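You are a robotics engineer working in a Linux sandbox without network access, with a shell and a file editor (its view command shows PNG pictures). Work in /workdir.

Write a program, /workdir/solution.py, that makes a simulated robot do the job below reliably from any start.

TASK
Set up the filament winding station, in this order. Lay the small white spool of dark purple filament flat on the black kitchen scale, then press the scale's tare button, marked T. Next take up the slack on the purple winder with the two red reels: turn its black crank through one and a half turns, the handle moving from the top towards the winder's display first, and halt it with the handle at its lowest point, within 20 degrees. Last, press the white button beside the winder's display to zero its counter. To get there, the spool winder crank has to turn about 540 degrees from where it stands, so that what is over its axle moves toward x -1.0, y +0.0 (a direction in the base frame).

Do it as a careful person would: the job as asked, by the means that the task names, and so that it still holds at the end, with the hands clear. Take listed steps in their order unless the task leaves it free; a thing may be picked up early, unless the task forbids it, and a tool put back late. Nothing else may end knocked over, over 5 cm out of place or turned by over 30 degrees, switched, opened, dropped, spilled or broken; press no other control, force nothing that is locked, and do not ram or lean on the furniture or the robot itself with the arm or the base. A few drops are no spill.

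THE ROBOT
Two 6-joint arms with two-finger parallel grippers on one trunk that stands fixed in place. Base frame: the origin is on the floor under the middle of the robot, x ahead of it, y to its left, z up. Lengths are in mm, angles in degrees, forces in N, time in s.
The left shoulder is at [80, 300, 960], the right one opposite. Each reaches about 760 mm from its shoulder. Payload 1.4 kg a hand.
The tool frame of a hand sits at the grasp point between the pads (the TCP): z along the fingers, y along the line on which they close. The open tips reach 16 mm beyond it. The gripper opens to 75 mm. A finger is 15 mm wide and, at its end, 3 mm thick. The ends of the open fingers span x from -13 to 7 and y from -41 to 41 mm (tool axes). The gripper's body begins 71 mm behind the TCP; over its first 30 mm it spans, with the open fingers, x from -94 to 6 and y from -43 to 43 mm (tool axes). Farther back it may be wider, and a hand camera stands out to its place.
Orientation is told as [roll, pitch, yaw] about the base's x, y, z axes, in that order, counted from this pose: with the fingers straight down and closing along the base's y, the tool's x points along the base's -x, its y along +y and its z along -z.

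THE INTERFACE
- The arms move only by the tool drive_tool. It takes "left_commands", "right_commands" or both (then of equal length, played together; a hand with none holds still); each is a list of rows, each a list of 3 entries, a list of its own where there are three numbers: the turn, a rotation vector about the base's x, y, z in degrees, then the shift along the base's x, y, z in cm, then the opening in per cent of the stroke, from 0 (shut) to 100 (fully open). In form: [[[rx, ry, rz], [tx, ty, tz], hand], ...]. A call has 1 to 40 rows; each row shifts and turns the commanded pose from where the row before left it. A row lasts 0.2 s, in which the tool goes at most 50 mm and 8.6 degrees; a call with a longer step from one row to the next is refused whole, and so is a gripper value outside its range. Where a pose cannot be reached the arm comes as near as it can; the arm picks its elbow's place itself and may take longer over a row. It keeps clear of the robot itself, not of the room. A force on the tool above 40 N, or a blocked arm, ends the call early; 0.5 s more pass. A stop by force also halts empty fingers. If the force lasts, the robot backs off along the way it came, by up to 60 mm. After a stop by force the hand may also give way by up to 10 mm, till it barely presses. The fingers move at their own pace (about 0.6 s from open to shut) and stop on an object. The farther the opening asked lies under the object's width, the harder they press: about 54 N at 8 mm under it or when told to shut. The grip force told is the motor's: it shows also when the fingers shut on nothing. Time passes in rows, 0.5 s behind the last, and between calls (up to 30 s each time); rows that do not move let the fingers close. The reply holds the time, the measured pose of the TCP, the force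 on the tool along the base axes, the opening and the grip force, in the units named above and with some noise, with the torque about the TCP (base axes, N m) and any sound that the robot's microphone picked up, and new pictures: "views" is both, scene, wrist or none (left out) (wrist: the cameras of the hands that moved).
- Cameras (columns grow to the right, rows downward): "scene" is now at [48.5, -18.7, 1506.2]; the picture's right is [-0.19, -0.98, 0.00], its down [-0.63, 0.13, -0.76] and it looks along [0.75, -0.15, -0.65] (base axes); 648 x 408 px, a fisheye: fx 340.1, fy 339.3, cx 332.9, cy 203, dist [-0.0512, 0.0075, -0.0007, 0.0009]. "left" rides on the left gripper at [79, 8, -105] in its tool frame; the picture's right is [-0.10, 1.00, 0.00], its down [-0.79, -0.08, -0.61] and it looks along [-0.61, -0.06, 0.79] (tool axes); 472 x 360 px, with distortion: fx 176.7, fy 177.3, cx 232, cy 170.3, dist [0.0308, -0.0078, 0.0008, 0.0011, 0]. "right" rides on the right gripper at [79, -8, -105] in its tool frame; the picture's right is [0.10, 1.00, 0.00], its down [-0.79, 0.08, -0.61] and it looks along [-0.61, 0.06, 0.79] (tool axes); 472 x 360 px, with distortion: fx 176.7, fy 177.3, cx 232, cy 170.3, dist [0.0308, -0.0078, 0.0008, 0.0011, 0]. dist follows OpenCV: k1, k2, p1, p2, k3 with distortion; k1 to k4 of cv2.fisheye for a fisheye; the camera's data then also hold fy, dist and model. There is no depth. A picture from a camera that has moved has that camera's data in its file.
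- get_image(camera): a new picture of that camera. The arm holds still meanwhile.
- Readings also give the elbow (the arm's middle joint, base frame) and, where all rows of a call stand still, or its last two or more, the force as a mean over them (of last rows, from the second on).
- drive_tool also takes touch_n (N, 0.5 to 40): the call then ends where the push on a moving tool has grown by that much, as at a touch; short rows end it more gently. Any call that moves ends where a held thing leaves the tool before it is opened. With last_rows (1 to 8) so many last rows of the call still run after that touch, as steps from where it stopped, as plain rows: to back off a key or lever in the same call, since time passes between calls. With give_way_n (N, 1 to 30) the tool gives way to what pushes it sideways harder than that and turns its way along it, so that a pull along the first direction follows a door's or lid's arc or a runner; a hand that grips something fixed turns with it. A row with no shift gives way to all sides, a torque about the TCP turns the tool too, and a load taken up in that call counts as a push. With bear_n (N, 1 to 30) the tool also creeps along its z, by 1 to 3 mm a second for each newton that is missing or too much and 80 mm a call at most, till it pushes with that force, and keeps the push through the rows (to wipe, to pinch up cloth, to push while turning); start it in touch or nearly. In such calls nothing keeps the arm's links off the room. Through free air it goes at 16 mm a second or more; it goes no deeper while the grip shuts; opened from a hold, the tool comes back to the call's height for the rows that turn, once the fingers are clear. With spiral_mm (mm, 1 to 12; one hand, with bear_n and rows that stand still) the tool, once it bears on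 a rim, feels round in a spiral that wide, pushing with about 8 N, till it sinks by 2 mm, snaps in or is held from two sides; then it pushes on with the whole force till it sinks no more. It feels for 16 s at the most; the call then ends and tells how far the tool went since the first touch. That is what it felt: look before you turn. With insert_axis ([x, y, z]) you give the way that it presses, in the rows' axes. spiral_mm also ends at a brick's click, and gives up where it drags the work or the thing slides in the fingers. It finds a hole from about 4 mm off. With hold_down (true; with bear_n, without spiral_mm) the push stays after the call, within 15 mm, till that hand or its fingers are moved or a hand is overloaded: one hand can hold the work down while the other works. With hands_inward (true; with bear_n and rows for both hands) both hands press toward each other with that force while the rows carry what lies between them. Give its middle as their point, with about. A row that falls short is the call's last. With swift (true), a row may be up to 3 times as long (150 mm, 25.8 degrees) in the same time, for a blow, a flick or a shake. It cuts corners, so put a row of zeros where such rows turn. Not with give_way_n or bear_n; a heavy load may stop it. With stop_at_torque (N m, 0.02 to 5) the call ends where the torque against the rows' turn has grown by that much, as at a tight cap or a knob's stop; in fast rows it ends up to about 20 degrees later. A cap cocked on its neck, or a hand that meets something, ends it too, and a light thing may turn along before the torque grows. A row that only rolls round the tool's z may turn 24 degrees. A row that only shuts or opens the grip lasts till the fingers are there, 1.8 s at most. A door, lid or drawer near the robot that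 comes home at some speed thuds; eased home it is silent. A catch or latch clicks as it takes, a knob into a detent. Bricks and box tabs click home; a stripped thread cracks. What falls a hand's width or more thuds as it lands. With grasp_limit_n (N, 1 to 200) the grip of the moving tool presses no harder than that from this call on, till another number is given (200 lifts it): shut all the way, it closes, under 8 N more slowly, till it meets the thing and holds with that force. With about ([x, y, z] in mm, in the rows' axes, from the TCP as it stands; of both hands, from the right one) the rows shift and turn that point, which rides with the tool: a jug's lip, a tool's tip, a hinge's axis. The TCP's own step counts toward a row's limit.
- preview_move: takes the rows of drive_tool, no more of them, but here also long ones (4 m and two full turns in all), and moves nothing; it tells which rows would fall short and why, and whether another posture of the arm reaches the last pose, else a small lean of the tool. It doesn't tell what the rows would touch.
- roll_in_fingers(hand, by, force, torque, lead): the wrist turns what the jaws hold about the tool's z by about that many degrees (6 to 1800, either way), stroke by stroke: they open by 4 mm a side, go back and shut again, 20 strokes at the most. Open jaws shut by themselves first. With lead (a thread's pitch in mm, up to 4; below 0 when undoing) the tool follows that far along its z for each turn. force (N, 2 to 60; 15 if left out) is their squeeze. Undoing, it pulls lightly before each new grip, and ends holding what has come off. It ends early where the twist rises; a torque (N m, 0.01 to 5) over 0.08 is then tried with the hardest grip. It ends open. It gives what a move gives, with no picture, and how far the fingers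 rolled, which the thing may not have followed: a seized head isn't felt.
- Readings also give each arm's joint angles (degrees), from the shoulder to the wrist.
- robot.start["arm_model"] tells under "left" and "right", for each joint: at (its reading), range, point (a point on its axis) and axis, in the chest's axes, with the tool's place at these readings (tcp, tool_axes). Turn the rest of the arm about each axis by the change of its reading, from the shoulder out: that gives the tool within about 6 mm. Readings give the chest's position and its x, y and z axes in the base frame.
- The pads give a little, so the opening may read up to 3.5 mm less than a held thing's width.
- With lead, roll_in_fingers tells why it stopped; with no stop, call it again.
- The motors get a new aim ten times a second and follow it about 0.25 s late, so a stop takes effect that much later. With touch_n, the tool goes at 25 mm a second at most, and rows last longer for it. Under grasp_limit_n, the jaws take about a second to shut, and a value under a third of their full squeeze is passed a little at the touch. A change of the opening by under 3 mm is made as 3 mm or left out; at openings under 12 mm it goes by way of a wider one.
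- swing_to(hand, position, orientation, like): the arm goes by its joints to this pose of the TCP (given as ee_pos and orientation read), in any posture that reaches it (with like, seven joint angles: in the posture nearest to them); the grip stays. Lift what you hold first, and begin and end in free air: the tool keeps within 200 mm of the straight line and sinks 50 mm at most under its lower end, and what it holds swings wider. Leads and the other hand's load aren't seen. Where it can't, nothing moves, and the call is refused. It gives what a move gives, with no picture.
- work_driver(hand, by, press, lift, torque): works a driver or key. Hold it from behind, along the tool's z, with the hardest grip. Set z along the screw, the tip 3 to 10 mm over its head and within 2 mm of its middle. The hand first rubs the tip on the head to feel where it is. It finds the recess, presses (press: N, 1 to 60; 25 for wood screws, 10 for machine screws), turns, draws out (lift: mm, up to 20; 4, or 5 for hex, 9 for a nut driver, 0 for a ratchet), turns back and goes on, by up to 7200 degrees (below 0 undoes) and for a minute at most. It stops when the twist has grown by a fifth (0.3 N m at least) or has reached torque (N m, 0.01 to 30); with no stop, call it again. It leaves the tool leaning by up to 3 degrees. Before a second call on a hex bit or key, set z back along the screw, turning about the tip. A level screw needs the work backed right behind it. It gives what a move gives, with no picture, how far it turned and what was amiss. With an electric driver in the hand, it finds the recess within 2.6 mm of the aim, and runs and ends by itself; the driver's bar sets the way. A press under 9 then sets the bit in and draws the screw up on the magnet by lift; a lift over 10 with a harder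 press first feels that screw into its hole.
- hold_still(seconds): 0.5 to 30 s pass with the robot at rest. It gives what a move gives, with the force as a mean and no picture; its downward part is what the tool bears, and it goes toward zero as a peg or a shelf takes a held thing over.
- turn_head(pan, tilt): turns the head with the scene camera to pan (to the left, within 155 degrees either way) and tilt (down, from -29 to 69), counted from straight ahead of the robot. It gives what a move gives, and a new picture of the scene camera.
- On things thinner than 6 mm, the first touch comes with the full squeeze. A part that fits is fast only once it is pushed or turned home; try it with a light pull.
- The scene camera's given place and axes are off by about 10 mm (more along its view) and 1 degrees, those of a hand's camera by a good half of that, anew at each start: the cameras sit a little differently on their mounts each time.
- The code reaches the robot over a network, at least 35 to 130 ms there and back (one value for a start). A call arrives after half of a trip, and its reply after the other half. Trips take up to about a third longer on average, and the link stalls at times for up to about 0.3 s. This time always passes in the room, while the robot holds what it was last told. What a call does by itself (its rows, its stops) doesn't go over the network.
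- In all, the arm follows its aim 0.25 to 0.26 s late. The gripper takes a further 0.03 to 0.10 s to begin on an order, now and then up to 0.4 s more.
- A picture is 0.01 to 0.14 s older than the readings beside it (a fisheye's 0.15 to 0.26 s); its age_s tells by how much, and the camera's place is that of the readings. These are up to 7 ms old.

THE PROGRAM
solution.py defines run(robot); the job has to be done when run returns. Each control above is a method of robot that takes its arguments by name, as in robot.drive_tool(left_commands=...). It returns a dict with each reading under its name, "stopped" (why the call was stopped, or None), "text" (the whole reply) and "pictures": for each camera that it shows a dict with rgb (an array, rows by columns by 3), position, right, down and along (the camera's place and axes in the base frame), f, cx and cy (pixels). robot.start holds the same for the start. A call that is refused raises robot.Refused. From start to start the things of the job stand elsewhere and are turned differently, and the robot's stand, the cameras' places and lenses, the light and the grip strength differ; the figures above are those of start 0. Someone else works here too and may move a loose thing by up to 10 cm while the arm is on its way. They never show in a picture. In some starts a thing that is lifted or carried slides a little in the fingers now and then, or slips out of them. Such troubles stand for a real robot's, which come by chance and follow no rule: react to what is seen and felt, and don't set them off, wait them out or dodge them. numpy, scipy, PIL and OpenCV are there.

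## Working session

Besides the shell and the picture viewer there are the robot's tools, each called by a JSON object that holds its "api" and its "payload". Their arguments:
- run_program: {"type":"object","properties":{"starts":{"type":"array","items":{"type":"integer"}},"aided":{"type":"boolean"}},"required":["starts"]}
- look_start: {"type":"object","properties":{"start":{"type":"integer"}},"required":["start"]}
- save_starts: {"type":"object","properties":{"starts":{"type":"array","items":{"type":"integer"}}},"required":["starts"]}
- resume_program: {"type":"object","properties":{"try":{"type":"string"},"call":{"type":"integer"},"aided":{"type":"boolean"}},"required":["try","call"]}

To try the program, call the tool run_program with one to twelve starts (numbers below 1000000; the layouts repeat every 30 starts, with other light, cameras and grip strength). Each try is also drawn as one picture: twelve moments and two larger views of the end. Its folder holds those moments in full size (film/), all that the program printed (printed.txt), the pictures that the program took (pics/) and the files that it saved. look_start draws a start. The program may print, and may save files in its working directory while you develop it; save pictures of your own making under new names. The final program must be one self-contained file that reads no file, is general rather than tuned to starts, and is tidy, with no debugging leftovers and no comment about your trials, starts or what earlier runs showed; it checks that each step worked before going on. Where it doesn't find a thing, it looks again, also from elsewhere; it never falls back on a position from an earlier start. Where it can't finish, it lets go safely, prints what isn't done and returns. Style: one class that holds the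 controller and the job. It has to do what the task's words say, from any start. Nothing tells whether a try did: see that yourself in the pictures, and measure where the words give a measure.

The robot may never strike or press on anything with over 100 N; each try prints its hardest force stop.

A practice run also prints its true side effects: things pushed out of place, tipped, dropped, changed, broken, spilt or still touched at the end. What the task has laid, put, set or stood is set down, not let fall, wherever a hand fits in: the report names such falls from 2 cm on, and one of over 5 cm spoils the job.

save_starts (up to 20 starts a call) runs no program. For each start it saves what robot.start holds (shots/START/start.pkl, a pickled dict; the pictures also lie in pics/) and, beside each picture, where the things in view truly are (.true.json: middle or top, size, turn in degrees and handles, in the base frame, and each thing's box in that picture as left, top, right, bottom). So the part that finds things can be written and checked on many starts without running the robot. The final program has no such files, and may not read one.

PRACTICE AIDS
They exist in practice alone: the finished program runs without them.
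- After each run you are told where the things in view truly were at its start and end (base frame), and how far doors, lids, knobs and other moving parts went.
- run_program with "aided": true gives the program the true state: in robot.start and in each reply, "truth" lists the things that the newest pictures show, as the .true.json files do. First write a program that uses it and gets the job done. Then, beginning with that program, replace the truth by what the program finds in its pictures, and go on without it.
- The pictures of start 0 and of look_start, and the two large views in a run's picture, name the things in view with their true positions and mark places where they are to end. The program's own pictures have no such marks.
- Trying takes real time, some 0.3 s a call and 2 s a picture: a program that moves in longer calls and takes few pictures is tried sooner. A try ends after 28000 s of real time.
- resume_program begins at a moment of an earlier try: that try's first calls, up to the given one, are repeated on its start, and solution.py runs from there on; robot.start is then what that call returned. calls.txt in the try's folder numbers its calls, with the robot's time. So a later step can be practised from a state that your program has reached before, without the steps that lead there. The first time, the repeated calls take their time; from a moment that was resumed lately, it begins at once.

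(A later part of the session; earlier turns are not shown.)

{"api": "run_program", "payload": {"starts": [60,62,63,64,67,69,70,73,75,78,80,83]}}

```text
start 60: the program ran to its end; ended at 203 s after 125 calls; force stops 0; side effects: none; picture: runs/013_start60/film.png
truly, at the start (base frame, mm): part-used spool middle [652.0, 107.0, 881.0], turned 89.0 degrees; kitchen scale pan top [638.0, 300.0, 878.0], turned -90.0 degrees; kitchen scale tare button middle [534.0, 245.0, 879.0], slid to -0.0 (shut 0.0, open 2.0); spool winder crank middle [650.0, -86.0, 993.0], turned to 0.0 degrees (shut 0.0, open 360.0); spool winder zero button middle [502.0, -125.0, 900.0], slid to -0.0 (shut 0.0, open 3.0); kitchen scale middle [620.0, 300.0, 869.0], turned -90.0 degrees; drying bench third drawer middle [680.0, 446.0, 733.0], slid to 0.0 (shut 0.0, open 330.0); printed knob middle [650.0, 630.0, 874.0], turned 0.0 degrees; drying bench fourth drawer middle [680.0, 19.0, 733.0], slid to 0.0 (shut 0.0, open 330.0)
truly, at the end (base frame, mm): part-used spool middle [641.0, 300.0, 899.0], turned 90.0 degrees; kitchen scale tare button middle [534.0, 245.0, 879.0], slid to -0.0 (shut 0.0, open 2.0); spool winder crank middle [650.0, -86.0, 987.0], turned to 534.3 degrees (shut 0.0, open 360.0); model turret middle [550.0, 630.0, 883.0], turned 0.0 degrees; printed knob middle [650.0, 630.0, 874.0], turned 0.0 degrees; kitchen scale middle [620.0, 300.0, 869.0], turned -90.0 degrees; load bracket middle [615.0, 720.0, 882.0], turned -70.0 degrees; load bracket middle [615.0, 800.0, 882.0], turned -90.0 degrees; drying bench third drawer middle [680.0, 446.0, 733.0], slid to 0.0 (shut 0.0, open 330.0)
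truly, parts that move: kitchen scale tare button slides from 0 (shut) to 2 (open) mm: -0 at the start, -0 to 2 on the way, -0 at the end; spool winder crank turns from 0 (shut) to 360 (open) degrees: 0 at the start, 0 to 534.3 on the way, 534.3 at the end; spool winder zero button slides from 0 (shut) to 3 (open) mm: -0 at the start, -0 to 2.2 on the way, -0 at the end; drying bench third drawer slides from 0 (shut) to 330 (open) mm: 0 at the start, 0 to 0 on the way, 0 at the end; drying bench fourth drawer slides from 0 (shut) to 330 (open) mm: 0 at the start, 0 to 0 on the way, 0 at the end; turntable scanner table turns from 0 (shut) to 360 (open) degrees: -0 at the start, -0 to -0 on the way, -0 at the end; right spare dry box lid turns from 0 (shut) to 115 (open) degrees: -0 at the start, -0 to -0 on the way, -0 at the end; turntable scanner start button slides from 0 (shut) to 3 (open) mm: -0 at the start, -0 to -0 on the way, -0 at the end
Done: lay the spool on the scale
Done: tare the scale
Done: turn the crank
Done: zero the counter

start 62: the program ran to its end; ended at 229 s after 136 calls; force stops 0; side effects: none; picture: runs/013_start62/film.png
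truly, at the start (base frame, mm): part-used spool middle [548.0, 28.0, 881.0], turned 154.0 degrees; kitchen scale pan top [638.0, 250.0, 878.0], turned -90.0 degrees; spool winder crank middle [650.0, -136.0, 993.0], turned to 0.0 degrees (shut 0.0, open 360.0); spool winder zero button middle [502.0, -175.0, 900.0], slid to -0.0 (shut 0.0, open 3.0); kitchen scale middle [620.0, 250.0, 869.0], turned -90.0 degrees; model turret middle [550.0, 580.0, 883.0], turned 0.0 degrees; drying bench third drawer middle [680.0, 396.0, 733.0], slid to 0.0 (shut 0.0, open 330.0); printed knob middle [650.0, 580.0, 874.0], turned 0.0 degrees; drying bench fourth drawer middle [680.0, -31.0, 733.0], slid to 0.0 (shut 0.0, open 330.0); turntable scanner start button middle [812.0, 145.0, 895.0], slid to -0.0 (shut 0.0, open 3.0)
truly, at the end (base frame, mm): part-used spool middle [641.0, 249.0, 899.0], turned 157.0 degrees; kitchen scale tare button middle [534.0, 195.0, 879.0], slid to -0.0 (shut 0.0, open 2.0); spool winder crank middle [650.0, -136.0, 987.0], turned to 539.5 degrees (shut 0.0, open 360.0); model turret middle [550.0, 580.0, 883.0], turned 0.0 degrees; dark gel tin middle [540.0, 695.0, 870.0], turned -80.0 degrees; load bracket middle [615.0, 670.0, 882.0], turned -70.0 degrees; printed knob middle [650.0, 580.0, 874.0], turned 0.0 degrees; load bracket middle [615.0, 750.0, 882.0], turned -90.0 degrees; kitchen scale middle [620.0, 250.0, 869.0], turned -90.0 degrees; lab oven heat dial middle [694.0, 720.0, 990.0], turned to 0.0 degrees (shut 0.0, open 180.0); lab oven start button middle [700.0, 720.0, 920.0], slid to -0.0 (shut 0.0, open 3.0)
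truly, parts that move: spool winder crank turns from 0 (shut) to 360 (open) degrees: 0 at the start, -0.3 to 539.5 on the way, 539.5 at the end; spool winder zero button slides from 0 (shut) to 3 (open) mm: -0 at the start, -0 to 3 on the way, -0 at the end; drying bench third drawer slides from 0 (shut) to 330 (open) mm: 0 at the start, 0 to 0 on the way, 0 at the end; drying bench fourth drawer slides from 0 (shut) to 330 (open) mm: 0 at the start, 0 to 0 on the way, 0 at the end; turntable scanner start button slides from 0 (shut) to 3 (open) mm: -0 at the start, -0 to -0 on the way, -0 at the end; lab oven heat dial turns from 0 (shut) to 180 (open) degrees: 0 at the start, 0 to 0 on the way, 0 at the end; lab oven start button slides from 0 (shut) to 3 (open) mm: -0 at the start, -0 to -0 on the way, -0 at the end; right spare dry box lid turns from 0 (shut) to 115 (open) degrees: -0 at the start, -0 to -0 on the way, -0 at the end
Done: lay the spool on the scale
Done: tare the scale
Done: turn the crank
Done: zero the counter

start 63: the program ran to its end; ended at 212 s after 125 calls; force stops 0; side effects: none; picture: runs/013_start63/film.png
truly, at the start (base frame, mm): part-used spool middle [562.0, 67.0, 881.0], turned -65.0 degrees; kitchen scale pan top [638.0, 300.0, 878.0], turned -90.0 degrees; kitchen scale tare button middle [534.0, 245.0, 879.0], slid to -0.0 (shut 0.0, open 2.0); spool winder crank middle [650.0, -86.0, 993.0], turned to 0.0 degrees (shut 0.0, open 360.0); spool winder zero button middle [502.0, -125.0, 900.0], slid to -0.0 (shut 0.0, open 3.0); kitchen scale middle [620.0, 300.0, 869.0], turned -90.0 degrees; drying bench third drawer middle [680.0, 446.0, 733.0], slid to 0.0 (shut 0.0, open 330.0); printed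 knob middle [650.0, 630.0, 874.0], turned 0.0 degrees; drying bench fourth drawer middle [680.0, 19.0, 733.0], slid to 0.0 (shut 0.0, open 330.0)
truly, at the end (base frame, mm): part-used spool middle [642.0, 302.0, 899.0], turned -64.0 degrees; kitchen scale tare button middle [534.0, 245.0, 879.0], slid to -0.0 (shut 0.0, open 2.0); spool winder crank middle [650.0, -86.0, 987.0], turned to 535.4 degrees (shut 0.0, open 360.0); model turret middle [550.0, 630.0, 883.0], turned 0.0 degrees; printed knob middle [650.0, 630.0, 874.0], turned 0.0 degrees; kitchen scale middle [620.0, 300.0, 869.0], turned -90.0 degrees; load bracket middle [615.0, 720.0, 882.0], turned -70.0 degrees; load bracket middle [615.0, 800.0, 882.0], turned -90.0 degrees; drying bench third drawer middle [680.0, 446.0, 733.0], slid to 0.0 (shut 0.0, open 330.0)
truly, parts that move: kitchen scale tare button slides from 0 (shut) to 2 (open) mm: -0 at the start, -0 to 1.5 on the way, -0 at the end; spool winder crank turns from 0 (shut) to 360 (open) degrees: 0 at the start, 0 to 535.4 on the way, 535.4 at the end; spool winder zero button slides from 0 (shut) to 3 (open) mm: -0 at the start, -0 to 3 on the way, -0 at the end; drying bench third drawer slides from 0 (shut) to 330 (open) mm: 0 at the start, 0 to 0 on the way, 0 at the end; drying bench fourth drawer slides from 0 (shut) to 330 (open) mm: 0 at the start, 0 to 0 on the way, 0 at the end; right spare dry box lid turns from 0 (shut) to 115 (open) degrees: -0 at the start, -0 to -0 on the way, -0 at the end; turntable scanner table turns from 0 (shut) to 360 (open) degrees: -0 at the start, -0 to -0 on the way, -0 at the end; turntable scanner start button slides from 0 (shut) to 3 (open) mm: -0 at the start, -0 to -0 on the way,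 -0 at the end
Done: lay the spool on the scale
Done: tare the scale
Done: turn the crank
Done: zero the counter

start 64: the program ran to its end; ended at 197 s after 124 calls; force stops 0; side effects: none; picture: runs/013_start64/film.png
truly, at the start (base frame, mm): part-used spool middle [624.0, 91.0, 881.0], turned 77.0 degrees; kitchen scale pan top [688.0, 300.0, 878.0], turned -90.0 degrees; kitchen scale tare button middle [584.0, 245.0, 879.0], slid to -0.0 (shut 0.0, open 2.0); spool winder crank middle [700.0, -86.0, 993.0], turned to 0.0 degrees (shut 0.0, open 360.0); spool winder zero button middle [552.0, -125.0, 900.0], slid to -0.0 (shut 0.0, open 3.0); kitchen scale middle [670.0, 300.0, 869.0], turned -90.0 degrees; model turret middle [600.0, 630.0, 883.0], turned 0.0 degrees; drying bench third drawer middle [730.0, 446.0, 733.0], slid to 0.0 (shut 0.0, open 330.0); printed knob middle [700.0, 630.0, 874.0], turned 0.0 degrees
truly, at the end (base frame, mm): part-used spool middle [690.0, 299.0, 899.0], turned 79.0 degrees; kitchen scale tare button middle [584.0, 245.0, 879.0], slid to -0.0 (shut 0.0, open 2.0); spool winder crank middle [700.0, -86.0, 987.0], turned to 538.4 degrees (shut 0.0, open 360.0); model turret middle [600.0, 630.0, 883.0], turned 0.0 degrees; dark gel tin middle [590.0, 745.0, 870.0], turned -80.0 degrees; printed knob middle [700.0, 630.0, 874.0], turned 0.0 degrees; kitchen scale middle [670.0, 300.0, 869.0], turned -90.0 degrees; load bracket middle [665.0, 720.0, 882.0], turned -70.0 degrees; dark gel tin middle [590.0, 840.0, 870.0], turned -86.0 degrees
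truly, parts that move: kitchen scale tare button slides from 0 (shut) to 2 (open) mm: -0 at the start, -0 to 2 on the way, -0 at the end; spool winder crank turns from 0 (shut) to 360 (open) degrees: 0 at the start, 0 to 538.4 on the way, 538.4 at the end; spool winder zero button slides from 0 (shut) to 3 (open) mm: -0 at the start, -0 to 2 on the way, -0 at the end; drying bench third drawer slides from 0 (shut) to 330 (open) mm: 0 at the start, 0 to 0 on the way, 0 at the end; turntable scanner start button slides from 0 (shut) to 3 (open) mm: -0 at the start, -0 to -0 on the way, -0 at the end; drying bench fourth drawer slides from 0 (shut) to 330 (open) mm: 0 at the start, 0 to 0 on the way, 0 at the end; turntable scanner table turns from 0 (shut) to 360 (open) degrees: -0 at the start, -0 to -0 on the way, -0 at the end; right spare dry box lid turns from 0 (shut) to 115 (open) degrees: -0 at the start, -0 to -0 on the way, -0 at the end
Done: lay the spool on the scale
Done: tare the scale
Done: turn the crank
Done: zero the counter

start 67: the program ran to its end; ended at 203 s after 126 calls; force stops 0; side effects: none; picture: runs/013_start67/film.png
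truly, at the start (base frame, mm): part-used spool middle [533.0, 72.0, 881.0], turned 85.0 degrees; kitchen scale pan top [638.0, 250.0, 878.0], turned -90.0 degrees; spool winder crank middle [650.0, -136.0, 993.0], turned to 0.0 degrees (shut 0.0, open 360.0); spool winder zero button middle [502.0, -175.0, 900.0], slid to -0.0 (shut 0.0, open 3.0); kitchen scale middle [620.0, 250.0, 869.0], turned -90.0 degrees; model turret middle [550.0, 580.0, 883.0], turned 0.0 degrees; drying bench third drawer middle [680.0, 396.0, 733.0], slid to 0.0 (shut 0.0, open 330.0); printed knob middle [650.0, 580.0, 874.0], turned 0.0 degrees; drying bench fourth drawer middle [680.0, -31.0, 733.0], slid to 0.0 (shut 0.0, open 330.0); turntable scanner start button middle [812.0, 145.0, 895.0], slid to -0.0 (shut 0.0, open 3.0); right spare dry box middle [820.0, 430.0, 986.0], turned -90.0 degrees
truly, at the end (base frame, mm): part-used spool middle [645.0, 245.0, 899.0], turned 83.0 degrees; kitchen scale tare button middle [534.0, 195.0, 879.0], slid to -0.0 (shut 0.0, open 2.0); spool winder crank middle [650.0, -136.0, 987.0], turned to 534.2 degrees (shut 0.0, open 360.0); spool winder zero button middle [502.0, -175.0, 900.0], slid to -0.0 (shut 0.0, open 3.0); model turret middle [550.0, 580.0, 883.0], turned 0.0 degrees; dark gel tin middle [540.0, 695.0, 870.0], turned -80.0 degrees; printed knob middle [650.0, 580.0, 874.0], turned 0.0 degrees; load bracket middle [615.0, 670.0, 882.0], turned -70.0 degrees; kitchen scale middle [620.0, 250.0, 869.0], turned -90.0 degrees; load bracket middle [615.0, 750.0, 882.0], turned -90.0 degrees; lab oven heat dial middle [694.0, 720.0, 990.0], turned to 0.0 degrees (shut 0.0, open 180.0); lab oven start button middle [700.0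, 720.0, 920.0], slid to -0.0 (shut 0.0, open 3.0)
truly, parts that move: spool winder crank turns from 0 (shut) to 360 (open) degrees: 0 at the start, -0.4 to 534.2 on the way, 534.2 at the end; spool winder zero button slides from 0 (shut) to 3 (open) mm: -0 at the start, -0 to 3 on the way, -0 at the end; drying bench third drawer slides from 0 (shut) to 330 (open) mm: 0 at the start, 0 to 0 on the way, 0 at the end; drying bench fourth drawer slides from 0 (shut) to 330 (open) mm: 0 at the start, 0 to 0 on the way, 0 at the end; turntable scanner start button slides from 0 (shut) to 3 (open) mm: -0 at the start, -0 to -0 on the way, -0 at the end; lab oven heat dial turns from 0 (shut) to 180 (open) degrees: 0 at the start, 0 to 0 on the way, 0 at the end; lab oven start button slides from 0 (shut) to 3 (open) mm: -0 at the start, -0 to -0 on the way, -0 at the end; right spare dry box lid turns from 0 (shut) to 115 (open) degrees: -0 at the start, -0 to -0 on the way, -0 at the end
Done: lay the spool on the scale
Done: tare the scale
Done: turn the crank
Done: zero the counter

start 69: the program ran to its end; ended at 209 s after 125 calls; force stops 0; side effects: none; picture: runs/013_start69/film.png
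truly, at the start (base frame, mm): part-used spool middle [617.0, 33.0, 881.0], turned 50.0 degrees; kitchen scale pan top [638.0, 250.0, 878.0], turned -90.0 degrees; spool winder crank middle [650.0, -136.0, 993.0], turned to 0.0 degrees (shut 0.0, open 360.0); spool winder zero button middle [502.0, -175.0, 900.0], slid to -0.0 (shut 0.0, open 3.0); kitchen scale middle [620.0, 250.0, 869.0], turned -90.0 degrees; model turret middle [550.0, 580.0, 883.0], turned 0.0 degrees; drying bench third drawer middle [680.0, 396.0, 733.0], slid to 0.0 (shut 0.0, open 330.0); printed knob middle [650.0, 580.0, 874.0], turned 0.0 degrees; drying bench fourth drawer middle [680.0, -31.0, 733.0], slid to 0.0 (shut 0.0, open 330.0); turntable scanner start button middle [812.0, 145.0, 895.0], slid to -0.0 (shut 0.0, open 3.0)
truly, at the end (base frame, mm): part-used spool middle [641.0, 247.0, 899.0], turned 46.0 degrees; kitchen scale tare button middle [534.0, 195.0, 879.0], slid to -0.0 (shut 0.0, open 2.0); spool winder crank middle [650.0, -136.0, 987.0], turned to 532.4 degrees (shut 0.0, open 360.0); model turret middle [550.0, 580.0, 883.0], turned 0.0 degrees; dark gel tin middle [540.0, 695.0, 870.0], turned -80.0 degrees; printed knob middle [650.0, 580.0, 874.0], turned 0.0 degrees; load bracket middle [615.0, 670.0, 882.0], turned -70.0 degrees; load bracket middle [615.0, 750.0, 882.0], turned -90.0 degrees; kitchen scale middle [620.0, 250.0, 869.0], turned -90.0 degrees; lab oven heat dial middle [694.0, 720.0, 990.0], turned to 0.0 degrees (shut 0.0, open 180.0); lab oven start button middle [700.0, 720.0, 920.0], slid to -0.0 (shut 0.0, open 3.0)
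truly, parts that move: spool winder crank turns from 0 (shut) to 360 (open) degrees: 0 at the start, -0.2 to 532.4 on the way, 532.4 at the end; spool winder zero button slides from 0 (shut) to 3 (open) mm: -0 at the start, -0 to 3 on the way, -0 at the end; drying bench third drawer slides from 0 (shut) to 330 (open) mm: 0 at the start, 0 to 0 on the way, 0 at the end; drying bench fourth drawer slides from 0 (shut) to 330 (open) mm: 0 at the start, 0 to 0 on the way, 0 at the end; turntable scanner start button slides from 0 (shut) to 3 (open) mm: -0 at the start, -0 to -0 on the way, -0 at the end; lab oven heat dial turns from 0 (shut) to 180 (open) degrees: 0 at the start, 0 to 0 on the way, 0 at the end; lab oven start button slides from 0 (shut) to 3 (open) mm: -0 at the start, -0 to -0 on the way, -0 at the end; turntable scanner table turns from 0 (shut) to 360 (open) degrees: -0 at the start, -0 to -0 on the way, -0 at the end
Done: lay the spool on the scale
Done: tare the scale
Done: turn the crank
Done: zero the counter

start 70: the program ran to its end; ended at 198 s after 124 calls; force stops 0; side effects: none; picture: runs/013_start70/film.png
truly, at the start (base frame, mm): part-used spool middle [549.0, 100.0, 881.0], turned -156.0 degrees; kitchen scale pan top [638.0, 300.0, 878.0], turned -90.0 degrees; kitchen scale tare button middle [534.0, 245.0, 879.0], slid to -0.0 (shut 0.0, open 2.0); spool winder crank middle [650.0, -86.0, 993.0], turned to 0.0 degrees (shut 0.0, open 360.0); spool winder zero button middle [502.0, -125.0, 900.0], slid to -0.0 (shut 0.0, open 3.0); kitchen scale middle [620.0, 300.0, 869.0], turned -90.0 degrees; drying bench third drawer middle [680.0, 446.0, 733.0], slid to 0.0 (shut 0.0, open 330.0); printed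 knob middle [650.0, 630.0, 874.0], turned 0.0 degrees; drying bench fourth drawer middle [680.0, 19.0, 733.0], slid to 0.0 (shut 0.0, open 330.0)
truly, at the end (base frame, mm): part-used spool middle [643.0, 297.0, 899.0], turned -155.0 degrees; kitchen scale tare button middle [534.0, 245.0, 879.0], slid to -0.0 (shut 0.0, open 2.0); spool winder crank middle [650.0, -86.0, 987.0], turned to 541.5 degrees (shut 0.0, open 360.0); model turret middle [550.0, 630.0, 883.0], turned 0.0 degrees; printed knob middle [650.0, 630.0, 874.0], turned 0.0 degrees; kitchen scale middle [620.0, 300.0, 869.0], turned -90.0 degrees; load bracket middle [615.0, 720.0, 882.0], turned -70.0 degrees; drying bench third drawer middle [680.0, 446.0, 733.0], slid to 0.0 (shut 0.0, open 330.0); load bracket middle [615.0, 800.0, 882.0], turned -90.0 degrees
truly, parts that move: kitchen scale tare button slides from 0 (shut) to 2 (open) mm: -0 at the start, -0 to 2 on the way, -0 at the end; spool winder crank turns from 0 (shut) to 360 (open) degrees: 0 at the start, -0.6 to 541.5 on the way, 541.5 at the end; spool winder zero button slides from 0 (shut) to 3 (open) mm: -0 at the start, -0 to 1.9 on the way, -0 at the end; drying bench third drawer slides from 0 (shut) to 330 (open) mm: 0 at the start, 0 to 0 on the way, 0 at the end; drying bench fourth drawer slides from 0 (shut) to 330 (open) mm: 0 at the start, 0 to 0 on the way, 0 at the end; turntable scanner table turns from 0 (shut) to 360 (open) degrees: -0 at the start, -0 to -0 on the way, -0 at the end; right spare dry box lid turns from 0 (shut) to 115 (open) degrees: -0 at the start, -0 to -0 on the way, -0 at the end; turntable scanner start button slides from 0 (shut) to 3 (open) mm: -0 at the start, -0 to -0 on the way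, -0 at the end
Done: lay the spool on the scale
Done: tare the scale
Done: turn the crank
Done: zero the counter

start 73: the program ran to its end; ended at 200 s after 127 calls; force stops 0; side effects: none; picture: runs/013_start73/film.png
truly, at the start (base frame, mm): part-used spool middle [620.0, 19.0, 881.0], turned 103.0 degrees; kitchen scale pan top [638.0, 250.0, 878.0], turned -90.0 degrees; spool winder crank middle [650.0, -136.0, 993.0], turned to 0.0 degrees (shut 0.0, open 360.0); spool winder zero button middle [502.0, -175.0, 900.0], slid to -0.0 (shut 0.0, open 3.0); kitchen scale middle [620.0, 250.0, 869.0], turned -90.0 degrees; model turret middle [550.0, 580.0, 883.0], turned 0.0 degrees; drying bench third drawer middle [680.0, 396.0, 733.0], slid to 0.0 (shut 0.0, open 330.0); printed knob middle [650.0, 580.0, 874.0], turned 0.0 degrees; drying bench fourth drawer middle [680.0, -31.0, 733.0], slid to 0.0 (shut 0.0, open 330.0); turntable scanner start button middle [812.0, 145.0, 895.0], slid to -0.0 (shut 0.0, open 3.0)
truly, at the end (base frame, mm): part-used spool middle [643.0, 245.0, 899.0], turned 98.0 degrees; kitchen scale tare button middle [534.0, 195.0, 879.0], slid to -0.0 (shut 0.0, open 2.0); spool winder crank middle [650.0, -136.0, 987.0], turned to 539.9 degrees (shut 0.0, open 360.0); model turret middle [550.0, 580.0, 883.0], turned 0.0 degrees; dark gel tin middle [540.0, 695.0, 870.0], turned -80.0 degrees; printed knob middle [650.0, 580.0, 874.0], turned 0.0 degrees; load bracket middle [615.0, 670.0, 882.0], turned -70.0 degrees; kitchen scale middle [620.0, 250.0, 869.0], turned -90.0 degrees; load bracket middle [615.0, 750.0, 882.0], turned -90.0 degrees; lab oven heat dial middle [694.0, 720.0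, 990.0], turned to 0.0 degrees (shut 0.0, open 180.0); lab oven start button middle [700.0, 720.0, 920.0], slid to -0.0 (shut 0.0, open 3.0)
truly, parts that move: spool winder crank turns from 0 (shut) to 360 (open) degrees: 0 at the start, 0 to 539.9 on the way, 539.9 at the end; spool winder zero button slides from 0 (shut) to 3 (open) mm: -0 at the start, -0 to 3 on the way, -0 at the end; drying bench third drawer slides from 0 (shut) to 330 (open) mm: 0 at the start, 0 to 0 on the way, 0 at the end; drying bench fourth drawer slides from 0 (shut) to 330 (open) mm: 0 at the start, 0 to 0 on the way, 0 at the end; turntable scanner start button slides from 0 (shut) to 3 (open) mm: -0 at the start, -0 to -0 on the way, -0 at the end; lab oven heat dial turns from 0 (shut) to 180 (open) degrees: 0 at the start, 0 to 0 on the way, 0 at the end; lab oven start button slides from 0 (shut) to 3 (open) mm: -0 at the start, -0 to -0 on the way, -0 at the end; turntable scanner table turns from 0 (shut) to 360 (open) degrees: -0 at the start, -0 to -0 on the way, -0 at the end
Done: lay the spool on the scale
Done: tare the scale
Done: turn the crank
Done: zero the counter

start 75: the program ran to its end; ended at 215 s after 134 calls; force stops 0; side effects: none; picture: runs/013_start75/film.png
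truly, at the start (base frame, mm): part-used spool middle [632.0, 73.0, 881.0], turned 85.0 degrees; kitchen scale pan top [638.0, 250.0, 878.0], turned -90.0 degrees; spool winder crank middle [650.0, -136.0, 993.0], turned to 0.0 degrees (shut 0.0, open 360.0); spool winder zero button middle [502.0, -175.0, 900.0], slid to -0.0 (shut 0.0, open 3.0); kitchen scale middle [620.0, 250.0, 869.0], turned -90.0 degrees; model turret middle [550.0, 580.0, 883.0], turned 0.0 degrees; drying bench third drawer middle [680.0, 396.0, 733.0], slid to 0.0 (shut 0.0, open 330.0); printed knob middle [650.0, 580.0, 874.0], turned 0.0 degrees; drying bench fourth drawer middle [680.0, -31.0, 733.0], slid to 0.0 (shut 0.0, open 330.0); turntable scanner start button middle [812.0, 145.0, 895.0], slid to -0.0 (shut 0.0, open 3.0); right spare dry box middle [820.0, 430.0, 986.0], turned -90.0 degrees
truly, at the end (base frame, mm): part-used spool middle [646.0, 245.0, 899.0], turned 87.0 degrees; kitchen scale tare button middle [534.0, 195.0, 879.0], slid to -0.0 (shut 0.0, open 2.0); spool winder crank middle [650.0, -136.0, 987.0], turned to 539.3 degrees (shut 0.0, open 360.0); model turret middle [550.0, 580.0, 883.0], turned 0.0 degrees; dark gel tin middle [540.0, 695.0, 870.0], turned -80.0 degrees; printed knob middle [650.0, 580.0, 874.0], turned 0.0 degrees; load bracket middle [615.0, 670.0, 882.0], turned -70.0 degrees; kitchen scale middle [620.0, 250.0, 869.0], turned -90.0 degrees; load bracket middle [615.0, 750.0, 882.0], turned -90.0 degrees; lab oven heat dial middle [694.0, 720.0, 990.0], turned to 0.0 degrees (shut 0.0, open 180.0); lab oven start button middle [700.0, 720.0, 920.0], slid to -0.0 (shut 0.0, open 3.0); drying bench third drawer middle [680.0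, 396.0, 733.0], slid to 0.0 (shut 0.0, open 330.0)
truly, parts that move: spool winder crank turns from 0 (shut) to 360 (open) degrees: 0 at the start, -0.1 to 539.3 on the way, 539.3 at the end; spool winder zero button slides from 0 (shut) to 3 (open) mm: -0 at the start, -0 to 2.1 on the way, -0 at the end; drying bench third drawer slides from 0 (shut) to 330 (open) mm: 0 at the start, 0 to 0 on the way, 0 at the end; drying bench fourth drawer slides from 0 (shut) to 330 (open) mm: 0 at the start, 0 to 0 on the way, 0 at the end; turntable scanner start button slides from 0 (shut) to 3 (open) mm: -0 at the start, -0 to -0 on the way, -0 at the end; lab oven heat dial turns from 0 (shut) to 180 (open) degrees: 0 at the start, 0 to 0 on the way, 0 at the end; lab oven start button slides from 0 (shut) to 3 (open) mm: -0 at the start, -0 to -0 on the way, -0 at the end; turntable scanner table turns from 0 (shut) to 360 (open) degrees: -0 at the start, -0 to -0 on the way, -0 at the end
Done: lay the spool on the scale
Done: tare the scale
Done: turn the crank
Done: zero the counter

start 78: the program ran to its end; ended at 234 s after 145 calls; force stops 0; side effects: none; picture: runs/013_start78/film.png
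truly, at the start (base frame, mm): part-used spool middle [673.0, 20.0, 881.0], turned -117.0 degrees; kitchen scale pan top [638.0, 250.0, 878.0], turned -90.0 degrees; kitchen scale tare button middle [534.0, 195.0, 879.0], slid to -0.0 (shut 0.0, open 2.0); spool winder crank middle [650.0, -136.0, 993.0], turned to 0.0 degrees (shut 0.0, open 360.0); spool winder zero button middle [502.0, -175.0, 900.0], slid to -0.0 (shut 0.0, open 3.0); kitchen scale middle [620.0, 250.0, 869.0], turned -90.0 degrees; model turret middle [550.0, 580.0, 883.0], turned 0.0 degrees; drying bench third drawer middle [680.0, 396.0, 733.0], slid to 0.0 (shut 0.0, open 330.0); printed knob middle [650.0, 580.0, 874.0], turned 0.0 degrees; drying bench fourth drawer middle [680.0, -31.0, 733.0], slid to 0.0 (shut 0.0, open 330.0); load bracket middle [615.0, 670.0, 882.0], turned -70.0 degrees; turntable scanner start button middle [812.0, 145.0, 895.0], slid to -0.0 (shut 0.0, open 3.0)
truly, at the end (base frame, mm): part-used spool middle [642.0, 246.0, 899.0], turned -111.0 degrees; kitchen scale tare button middle [534.0, 195.0, 879.0], slid to -0.0 (shut 0.0, open 2.0); spool winder crank middle [650.0, -136.0, 987.0], turned to 536.4 degrees (shut 0.0, open 360.0); model turret middle [550.0, 580.0, 883.0], turned 0.0 degrees; dark gel tin middle [540.0, 695.0, 870.0], turned -80.0 degrees; printed knob middle [650.0, 580.0, 874.0], turned 0.0 degrees; load bracket middle [615.0, 670.0, 882.0], turned -70.0 degrees; load bracket middle [615.0, 750.0, 882.0], turned -90.0 degrees; kitchen scale middle [620.0, 250.0, 869.0], turned -90.0 degrees; lab oven heat dial middle [694.0, 720.0, 990.0], turned to 0.0 degrees (shut 0.0, open 180.0); lab oven start button middle [700.0,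 720.0, 920.0], slid to -0.0 (shut 0.0, open 3.0)
truly, parts that move: kitchen scale tare button slides from 0 (shut) to 2 (open) mm: -0 at the start, -0 to 2 on the way, -0 at the end; spool winder crank turns from 0 (shut) to 360 (open) degrees: 0 at the start, -0.2 to 536.4 on the way, 536.4 at the end; spool winder zero button slides from 0 (shut) to 3 (open) mm: -0 at the start, -0 to 2.9 on the way, -0 at the end; drying bench third drawer slides from 0 (shut) to 330 (open) mm: 0 at the start, 0 to 0 on the way, 0 at the end; drying bench fourth drawer slides from 0 (shut) to 330 (open) mm: 0 at the start, 0 to 0 on the way, 0 at the end; turntable scanner start button slides from 0 (shut) to 3 (open) mm: -0 at the start, -0 to -0 on the way, -0 at the end; lab oven heat dial turns from 0 (shut) to 180 (open) degrees: 0 at the start, 0 to 0 on the way, 0 at the end; lab oven start button slides from 0 (shut) to 3 (open) mm: -0 at the start, -0 to -0 on the way, -0 at the end
Done: lay the spool on the scale
Done: tare the scale
Done: turn the crank
Done: zero the counter

start 80: the program ran to its end; ended at 227 s after 139 calls; force stops 0; side effects: none; picture: runs/013_start80/film.png
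truly, at the start (base frame, mm): part-used spool middle [679.0, 35.0, 881.0], turned -128.0 degrees; kitchen scale pan top [638.0, 250.0, 878.0], turned -90.0 degrees; spool winder crank middle [650.0, -136.0, 993.0], turned to 0.0 degrees (shut 0.0, open 360.0); spool winder zero button middle [502.0, -175.0, 900.0], slid to -0.0 (shut 0.0, open 3.0); kitchen scale middle [620.0, 250.0, 869.0], turned -90.0 degrees; model turret middle [550.0, 580.0, 883.0], turned 0.0 degrees; drying bench third drawer middle [680.0, 396.0, 733.0], slid to 0.0 (shut 0.0, open 330.0); printed knob middle [650.0, 580.0, 874.0], turned 0.0 degrees; drying bench fourth drawer middle [680.0, -31.0, 733.0], slid to 0.0 (shut 0.0, open 330.0); turntable scanner start button middle [812.0, 145.0, 895.0], slid to -0.0 (shut 0.0, open 3.0)
truly, at the end (base frame, mm): part-used spool middle [638.0, 247.0, 899.0], turned -130.0 degrees; kitchen scale tare button middle [534.0, 195.0, 879.0], slid to -0.0 (shut 0.0, open 2.0); spool winder crank middle [650.0, -136.0, 987.0], turned to 537.5 degrees (shut 0.0, open 360.0); model turret middle [550.0, 580.0, 883.0], turned 0.0 degrees; dark gel tin middle [540.0, 695.0, 870.0], turned -80.0 degrees; printed knob middle [650.0, 580.0, 874.0], turned 0.0 degrees; load bracket middle [615.0, 670.0, 882.0], turned -70.0 degrees; dark gel tin middle [540.0, 790.0, 870.0], turned -86.0 degrees; kitchen scale middle [620.0, 250.0, 869.0], turned -90.0 degrees; load bracket middle [615.0, 750.0, 882.0], turned -90.0 degrees; lab oven heat dial middle [694.0, 720.0, 990.0], turned to 0.0 degrees (shut 0.0, open 180.0); drying bench third drawer middle [680.0, 396.0, 733.0], slid to 0.0 (shut 0.0, open 330.0)
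truly, parts that move: spool winder crank turns from 0 (shut) to 360 (open) degrees: 0 at the start, 0 to 548.1 on the way, 537.5 at the end; spool winder zero button slides from 0 (shut) to 3 (open) mm: -0 at the start, -0 to 3 on the way, -0 at the end; drying bench third drawer slides from 0 (shut) to 330 (open) mm: 0 at the start, 0 to 0 on the way, 0 at the end; drying bench fourth drawer slides from 0 (shut) to 330 (open) mm: 0 at the start, 0 to 0 on the way, 0 at the end; turntable scanner start button slides from 0 (shut) to 3 (open) mm: -0 at the start, -0 to -0 on the way, -0 at the end; lab oven heat dial turns from 0 (shut) to 180 (open) degrees: 0 at the start, 0 to 0 on the way, 0 at the end; lab oven start button slides from 0 (shut) to 3 (open) mm: -0 at the start, -0 to -0 on the way, -0 at the end; right spare dry box lid turns from 0 (shut) to 115 (open) degrees: -0 at the start, -0 to -0 on the way, -0 at the end
Done: lay the spool on the scale
Done: tare the scale
Done: turn the crank
Done: zero the counter

start 83: the program ran to its end; ended at 207 s after 125 calls; force stops 0; side effects: none; picture: runs/013_start83/film.png
truly, at the start (base frame, mm): part-used spool middle [581.0, 106.0, 881.0], turned 1.0 degrees; kitchen scale pan top [688.0, 300.0, 878.0], turned -90.0 degrees; kitchen scale tare button middle [584.0, 245.0, 879.0], slid to -0.0 (shut 0.0, open 2.0); spool winder crank middle [700.0, -86.0, 993.0], turned to 0.0 degrees (shut 0.0, open 360.0); spool winder zero button middle [552.0, -125.0, 900.0], slid to -0.0 (shut 0.0, open 3.0); kitchen scale middle [670.0, 300.0, 869.0], turned -90.0 degrees; model turret middle [600.0, 630.0, 883.0], turned 0.0 degrees; drying bench third drawer middle [730.0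, 446.0, 733.0], slid to 0.0 (shut 0.0, open 330.0); printed knob middle [700.0, 630.0, 874.0], turned 0.0 degrees
truly, at the end (base frame, mm): part-used spool middle [695.0, 295.0, 899.0], turned 4.0 degrees; kitchen scale tare button middle [584.0, 245.0, 879.0], slid to -0.0 (shut 0.0, open 2.0); spool winder crank middle [700.0, -86.0, 987.0], turned to 546.7 degrees (shut 0.0, open 360.0); model turret middle [600.0, 630.0, 883.0], turned 0.0 degrees; dark gel tin middle [590.0, 745.0, 870.0], turned -80.0 degrees; kitchen scale middle [670.0, 300.0, 869.0], turned -90.0 degrees; printed knob middle [700.0, 630.0, 874.0], turned 0.0 degrees; load bracket middle [665.0, 720.0, 882.0], turned -70.0 degrees
truly, parts that move: kitchen scale tare button slides from 0 (shut) to 2 (open) mm: -0 at the start, -0 to 1.2 on the way, -0 at the end; spool winder crank turns from 0 (shut) to 360 (open) degrees: 0 at the start, 0 to 546.7 on the way, 546.7 at the end; spool winder zero button slides from 0 (shut) to 3 (open) mm: -0 at the start, -0 to 3 on the way, -0 at the end; drying bench third drawer slides from 0 (shut) to 330 (open) mm: 0 at the start, 0 to 0 on the way, 0 at the end; turntable scanner start button slides from 0 (shut) to 3 (open) mm: -0 at the start, -0 to -0 on the way, -0 at the end; right spare dry box lid turns from 0 (shut) to 115 (open) degrees: -0 at the start, -0 to -0 on the way, -0 at the end; turntable scanner table turns from 0 (shut) to 360 (open) degrees: -0 at the start, -0 to -0 on the way, -0 at the end; drying bench fourth drawer slides from 0 (shut) to 330 (open) mm: 0 at the start, 0 to 0 on the way, 0 at the end
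Done: lay the spool on the scale
Done: tare the scale
Done: turn the crank
Done: zero the counter
```

```bash
cd /workdir; ls; ls runs | tail -30; wc -l dev/job.py; cat dev/wrap.py
```

```text
dev
pics
runs
shots
solution.py
start0
v
011_start32
011_start33
011_start34
011_start36
011_start37
011_start38
011_start39
011_start40
011_start41
011_start42
011_start54
011_start57
012_start31
012_start33
012_start36
012_start38
012_start42
012_start57
013_start60
013_start62
013_start63
013_start64
013_start67
013_start69
013_start70
013_start73
013_start75
013_start78
013_start80
013_start83
698 dev/job.py
import sys,pickle,time,inspect,traceback; sys.path.insert(0,'/workdir/dev')
import numpy as np, job
np.set_printoptions(precision=1,suppress=True,linewidth=200)
NAMES={id(getattr(job,n)):n for n in('SPOOL','SCALE','COUNTER')}
import builtins
OUT=[sys.stdout]
def print(*a,**k): builtins.print(*a,file=OUT[0],flush=True)
def where(): return '/'.join(f.function for f in inspect.stack(0)[::-1] if f.filename.endswith('job.py') and f.function not in('run','work','drive','follow','find','align','picture','view','see_spool'))
class Proxy:
    def __init__(s,robot): s.r=robot; s.start=robot.start; s.Refused=robot.Refused; s.log=[robot.start]; s.T={}; s.fits=[]; s.see(robot.start)
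    def see(s,rep):
        for t in rep.get('truth') or []:
            o=s.T.get(t['name'])
            if o and t['name'] in('part-used spool','kitchen scale') and (np.linalg.norm(np.subtract(o['centre'],t['centre']))>3): print('   TRUTH',t['name'],o['centre'],'->',t['centre'],t['yaw'],t['tilt'])
            s.T[t['name']]=t
        rep['T']=dict(s.T)
        for l in rep['text'].split('\n'):
            k=l.split(':')[0]
            if not any(w in k for w in('clock','ee_pos','orientation','wrist_force','ft_torque','finger_gap','grasp_force','joint angles','elbow','joints allow','chest','head pan','mean force','stops so far','taken')): print('   >>',l)
    def __getattr__(s,name):
        def call(**kw):
            rep=getattr(s.r,name)(**kw); rep['call']=(name,kw); rep['where']=where(); s.log.append(rep); s.see(rep); return rep
        return call
def run(robot,setup=None):
    OUT[0]=open('debug.txt','w')
    def both(*a): builtins.print(*a); print('   ##',*a)
    job.print=both
    P=Proxy(robot); m0=job.match; f0=job.Station.follow; g0=job.Station.fingers
    def match(pic,shape,p,R,spread,*a,**k):
        out=m0(pic,shape,p,R,spread,*a,**k); name=NAMES.get(id(shape),'tips' if not np.any(p) else 'crank' if len(shape)>1 else 'handle')
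        print(f'{len(P.log)-1:3d}   FIT {name} {where()} q={out[2]:.2f}',out[0],'d',out[0]-p,'r',job.turn_between(R,out[1]),*(['true angle',P.T.get('spool winder crank',{}).get('now')] if name in('crank','handle') else []))
        if name!='tips': P.fits.append(dict(name=name,where=where(),call=len(P.log)-1,pic=pic,shape=shape,p=p,R=R,spread=spread,out=out,T=dict(P.T),tcp=S.pose(pic['hand']) if 'hand' in pic else None,skew=dict(S.skew),mount=dict(S.mount)))
        return out
    def follow(s,hand,poses,pushes=None):
        ok=f0(s,hand,poses,pushes); p,R=s.pose(hand); P.log[-1]['goal']=(hand,poses[-1],None if pushes is None else pushes[-1])
        print(f'{len(P.log)-1:3d} {where()}',p,'err',p-poses[-1][0],job.turn_between(poses[-1][1],R),'F',s.now[hand+'_wrist_force'],'gap',s.gap(hand),'elbow',s.now[hand+'_joint angles'][3]); return ok
    def fingers(s,hand,o):
        n=len(P.log); g0(s,hand,o)
        if len(P.log)>n: print(f'{len(P.log)-1:3d} {where()}',s.pose(hand)[0],'gap',s.gap(hand),s.now[hand+'_grasp_force'])
    z0=job.shows_zero
    def sz(*a):
        r=z0(*a); print('   ZERO',r); return r
    job.shows_zero=sz; job.match=match; job.Station.follow=follow; job.Station.fingers=fingers
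    S=job.Station(P)
    if setup: setup(S,P)
    try: S.work()
    except Exception: traceback.print_exc(file=sys.stdout)
    finally:
        job.shows_zero=z0; job.match=m0; job.Station.follow=f0; job.Station.fingers=g0
        pickle.dump(P.log,open('log.pkl','wb')); pickle.dump(P.fits,open('fits.pkl','wb'))
```

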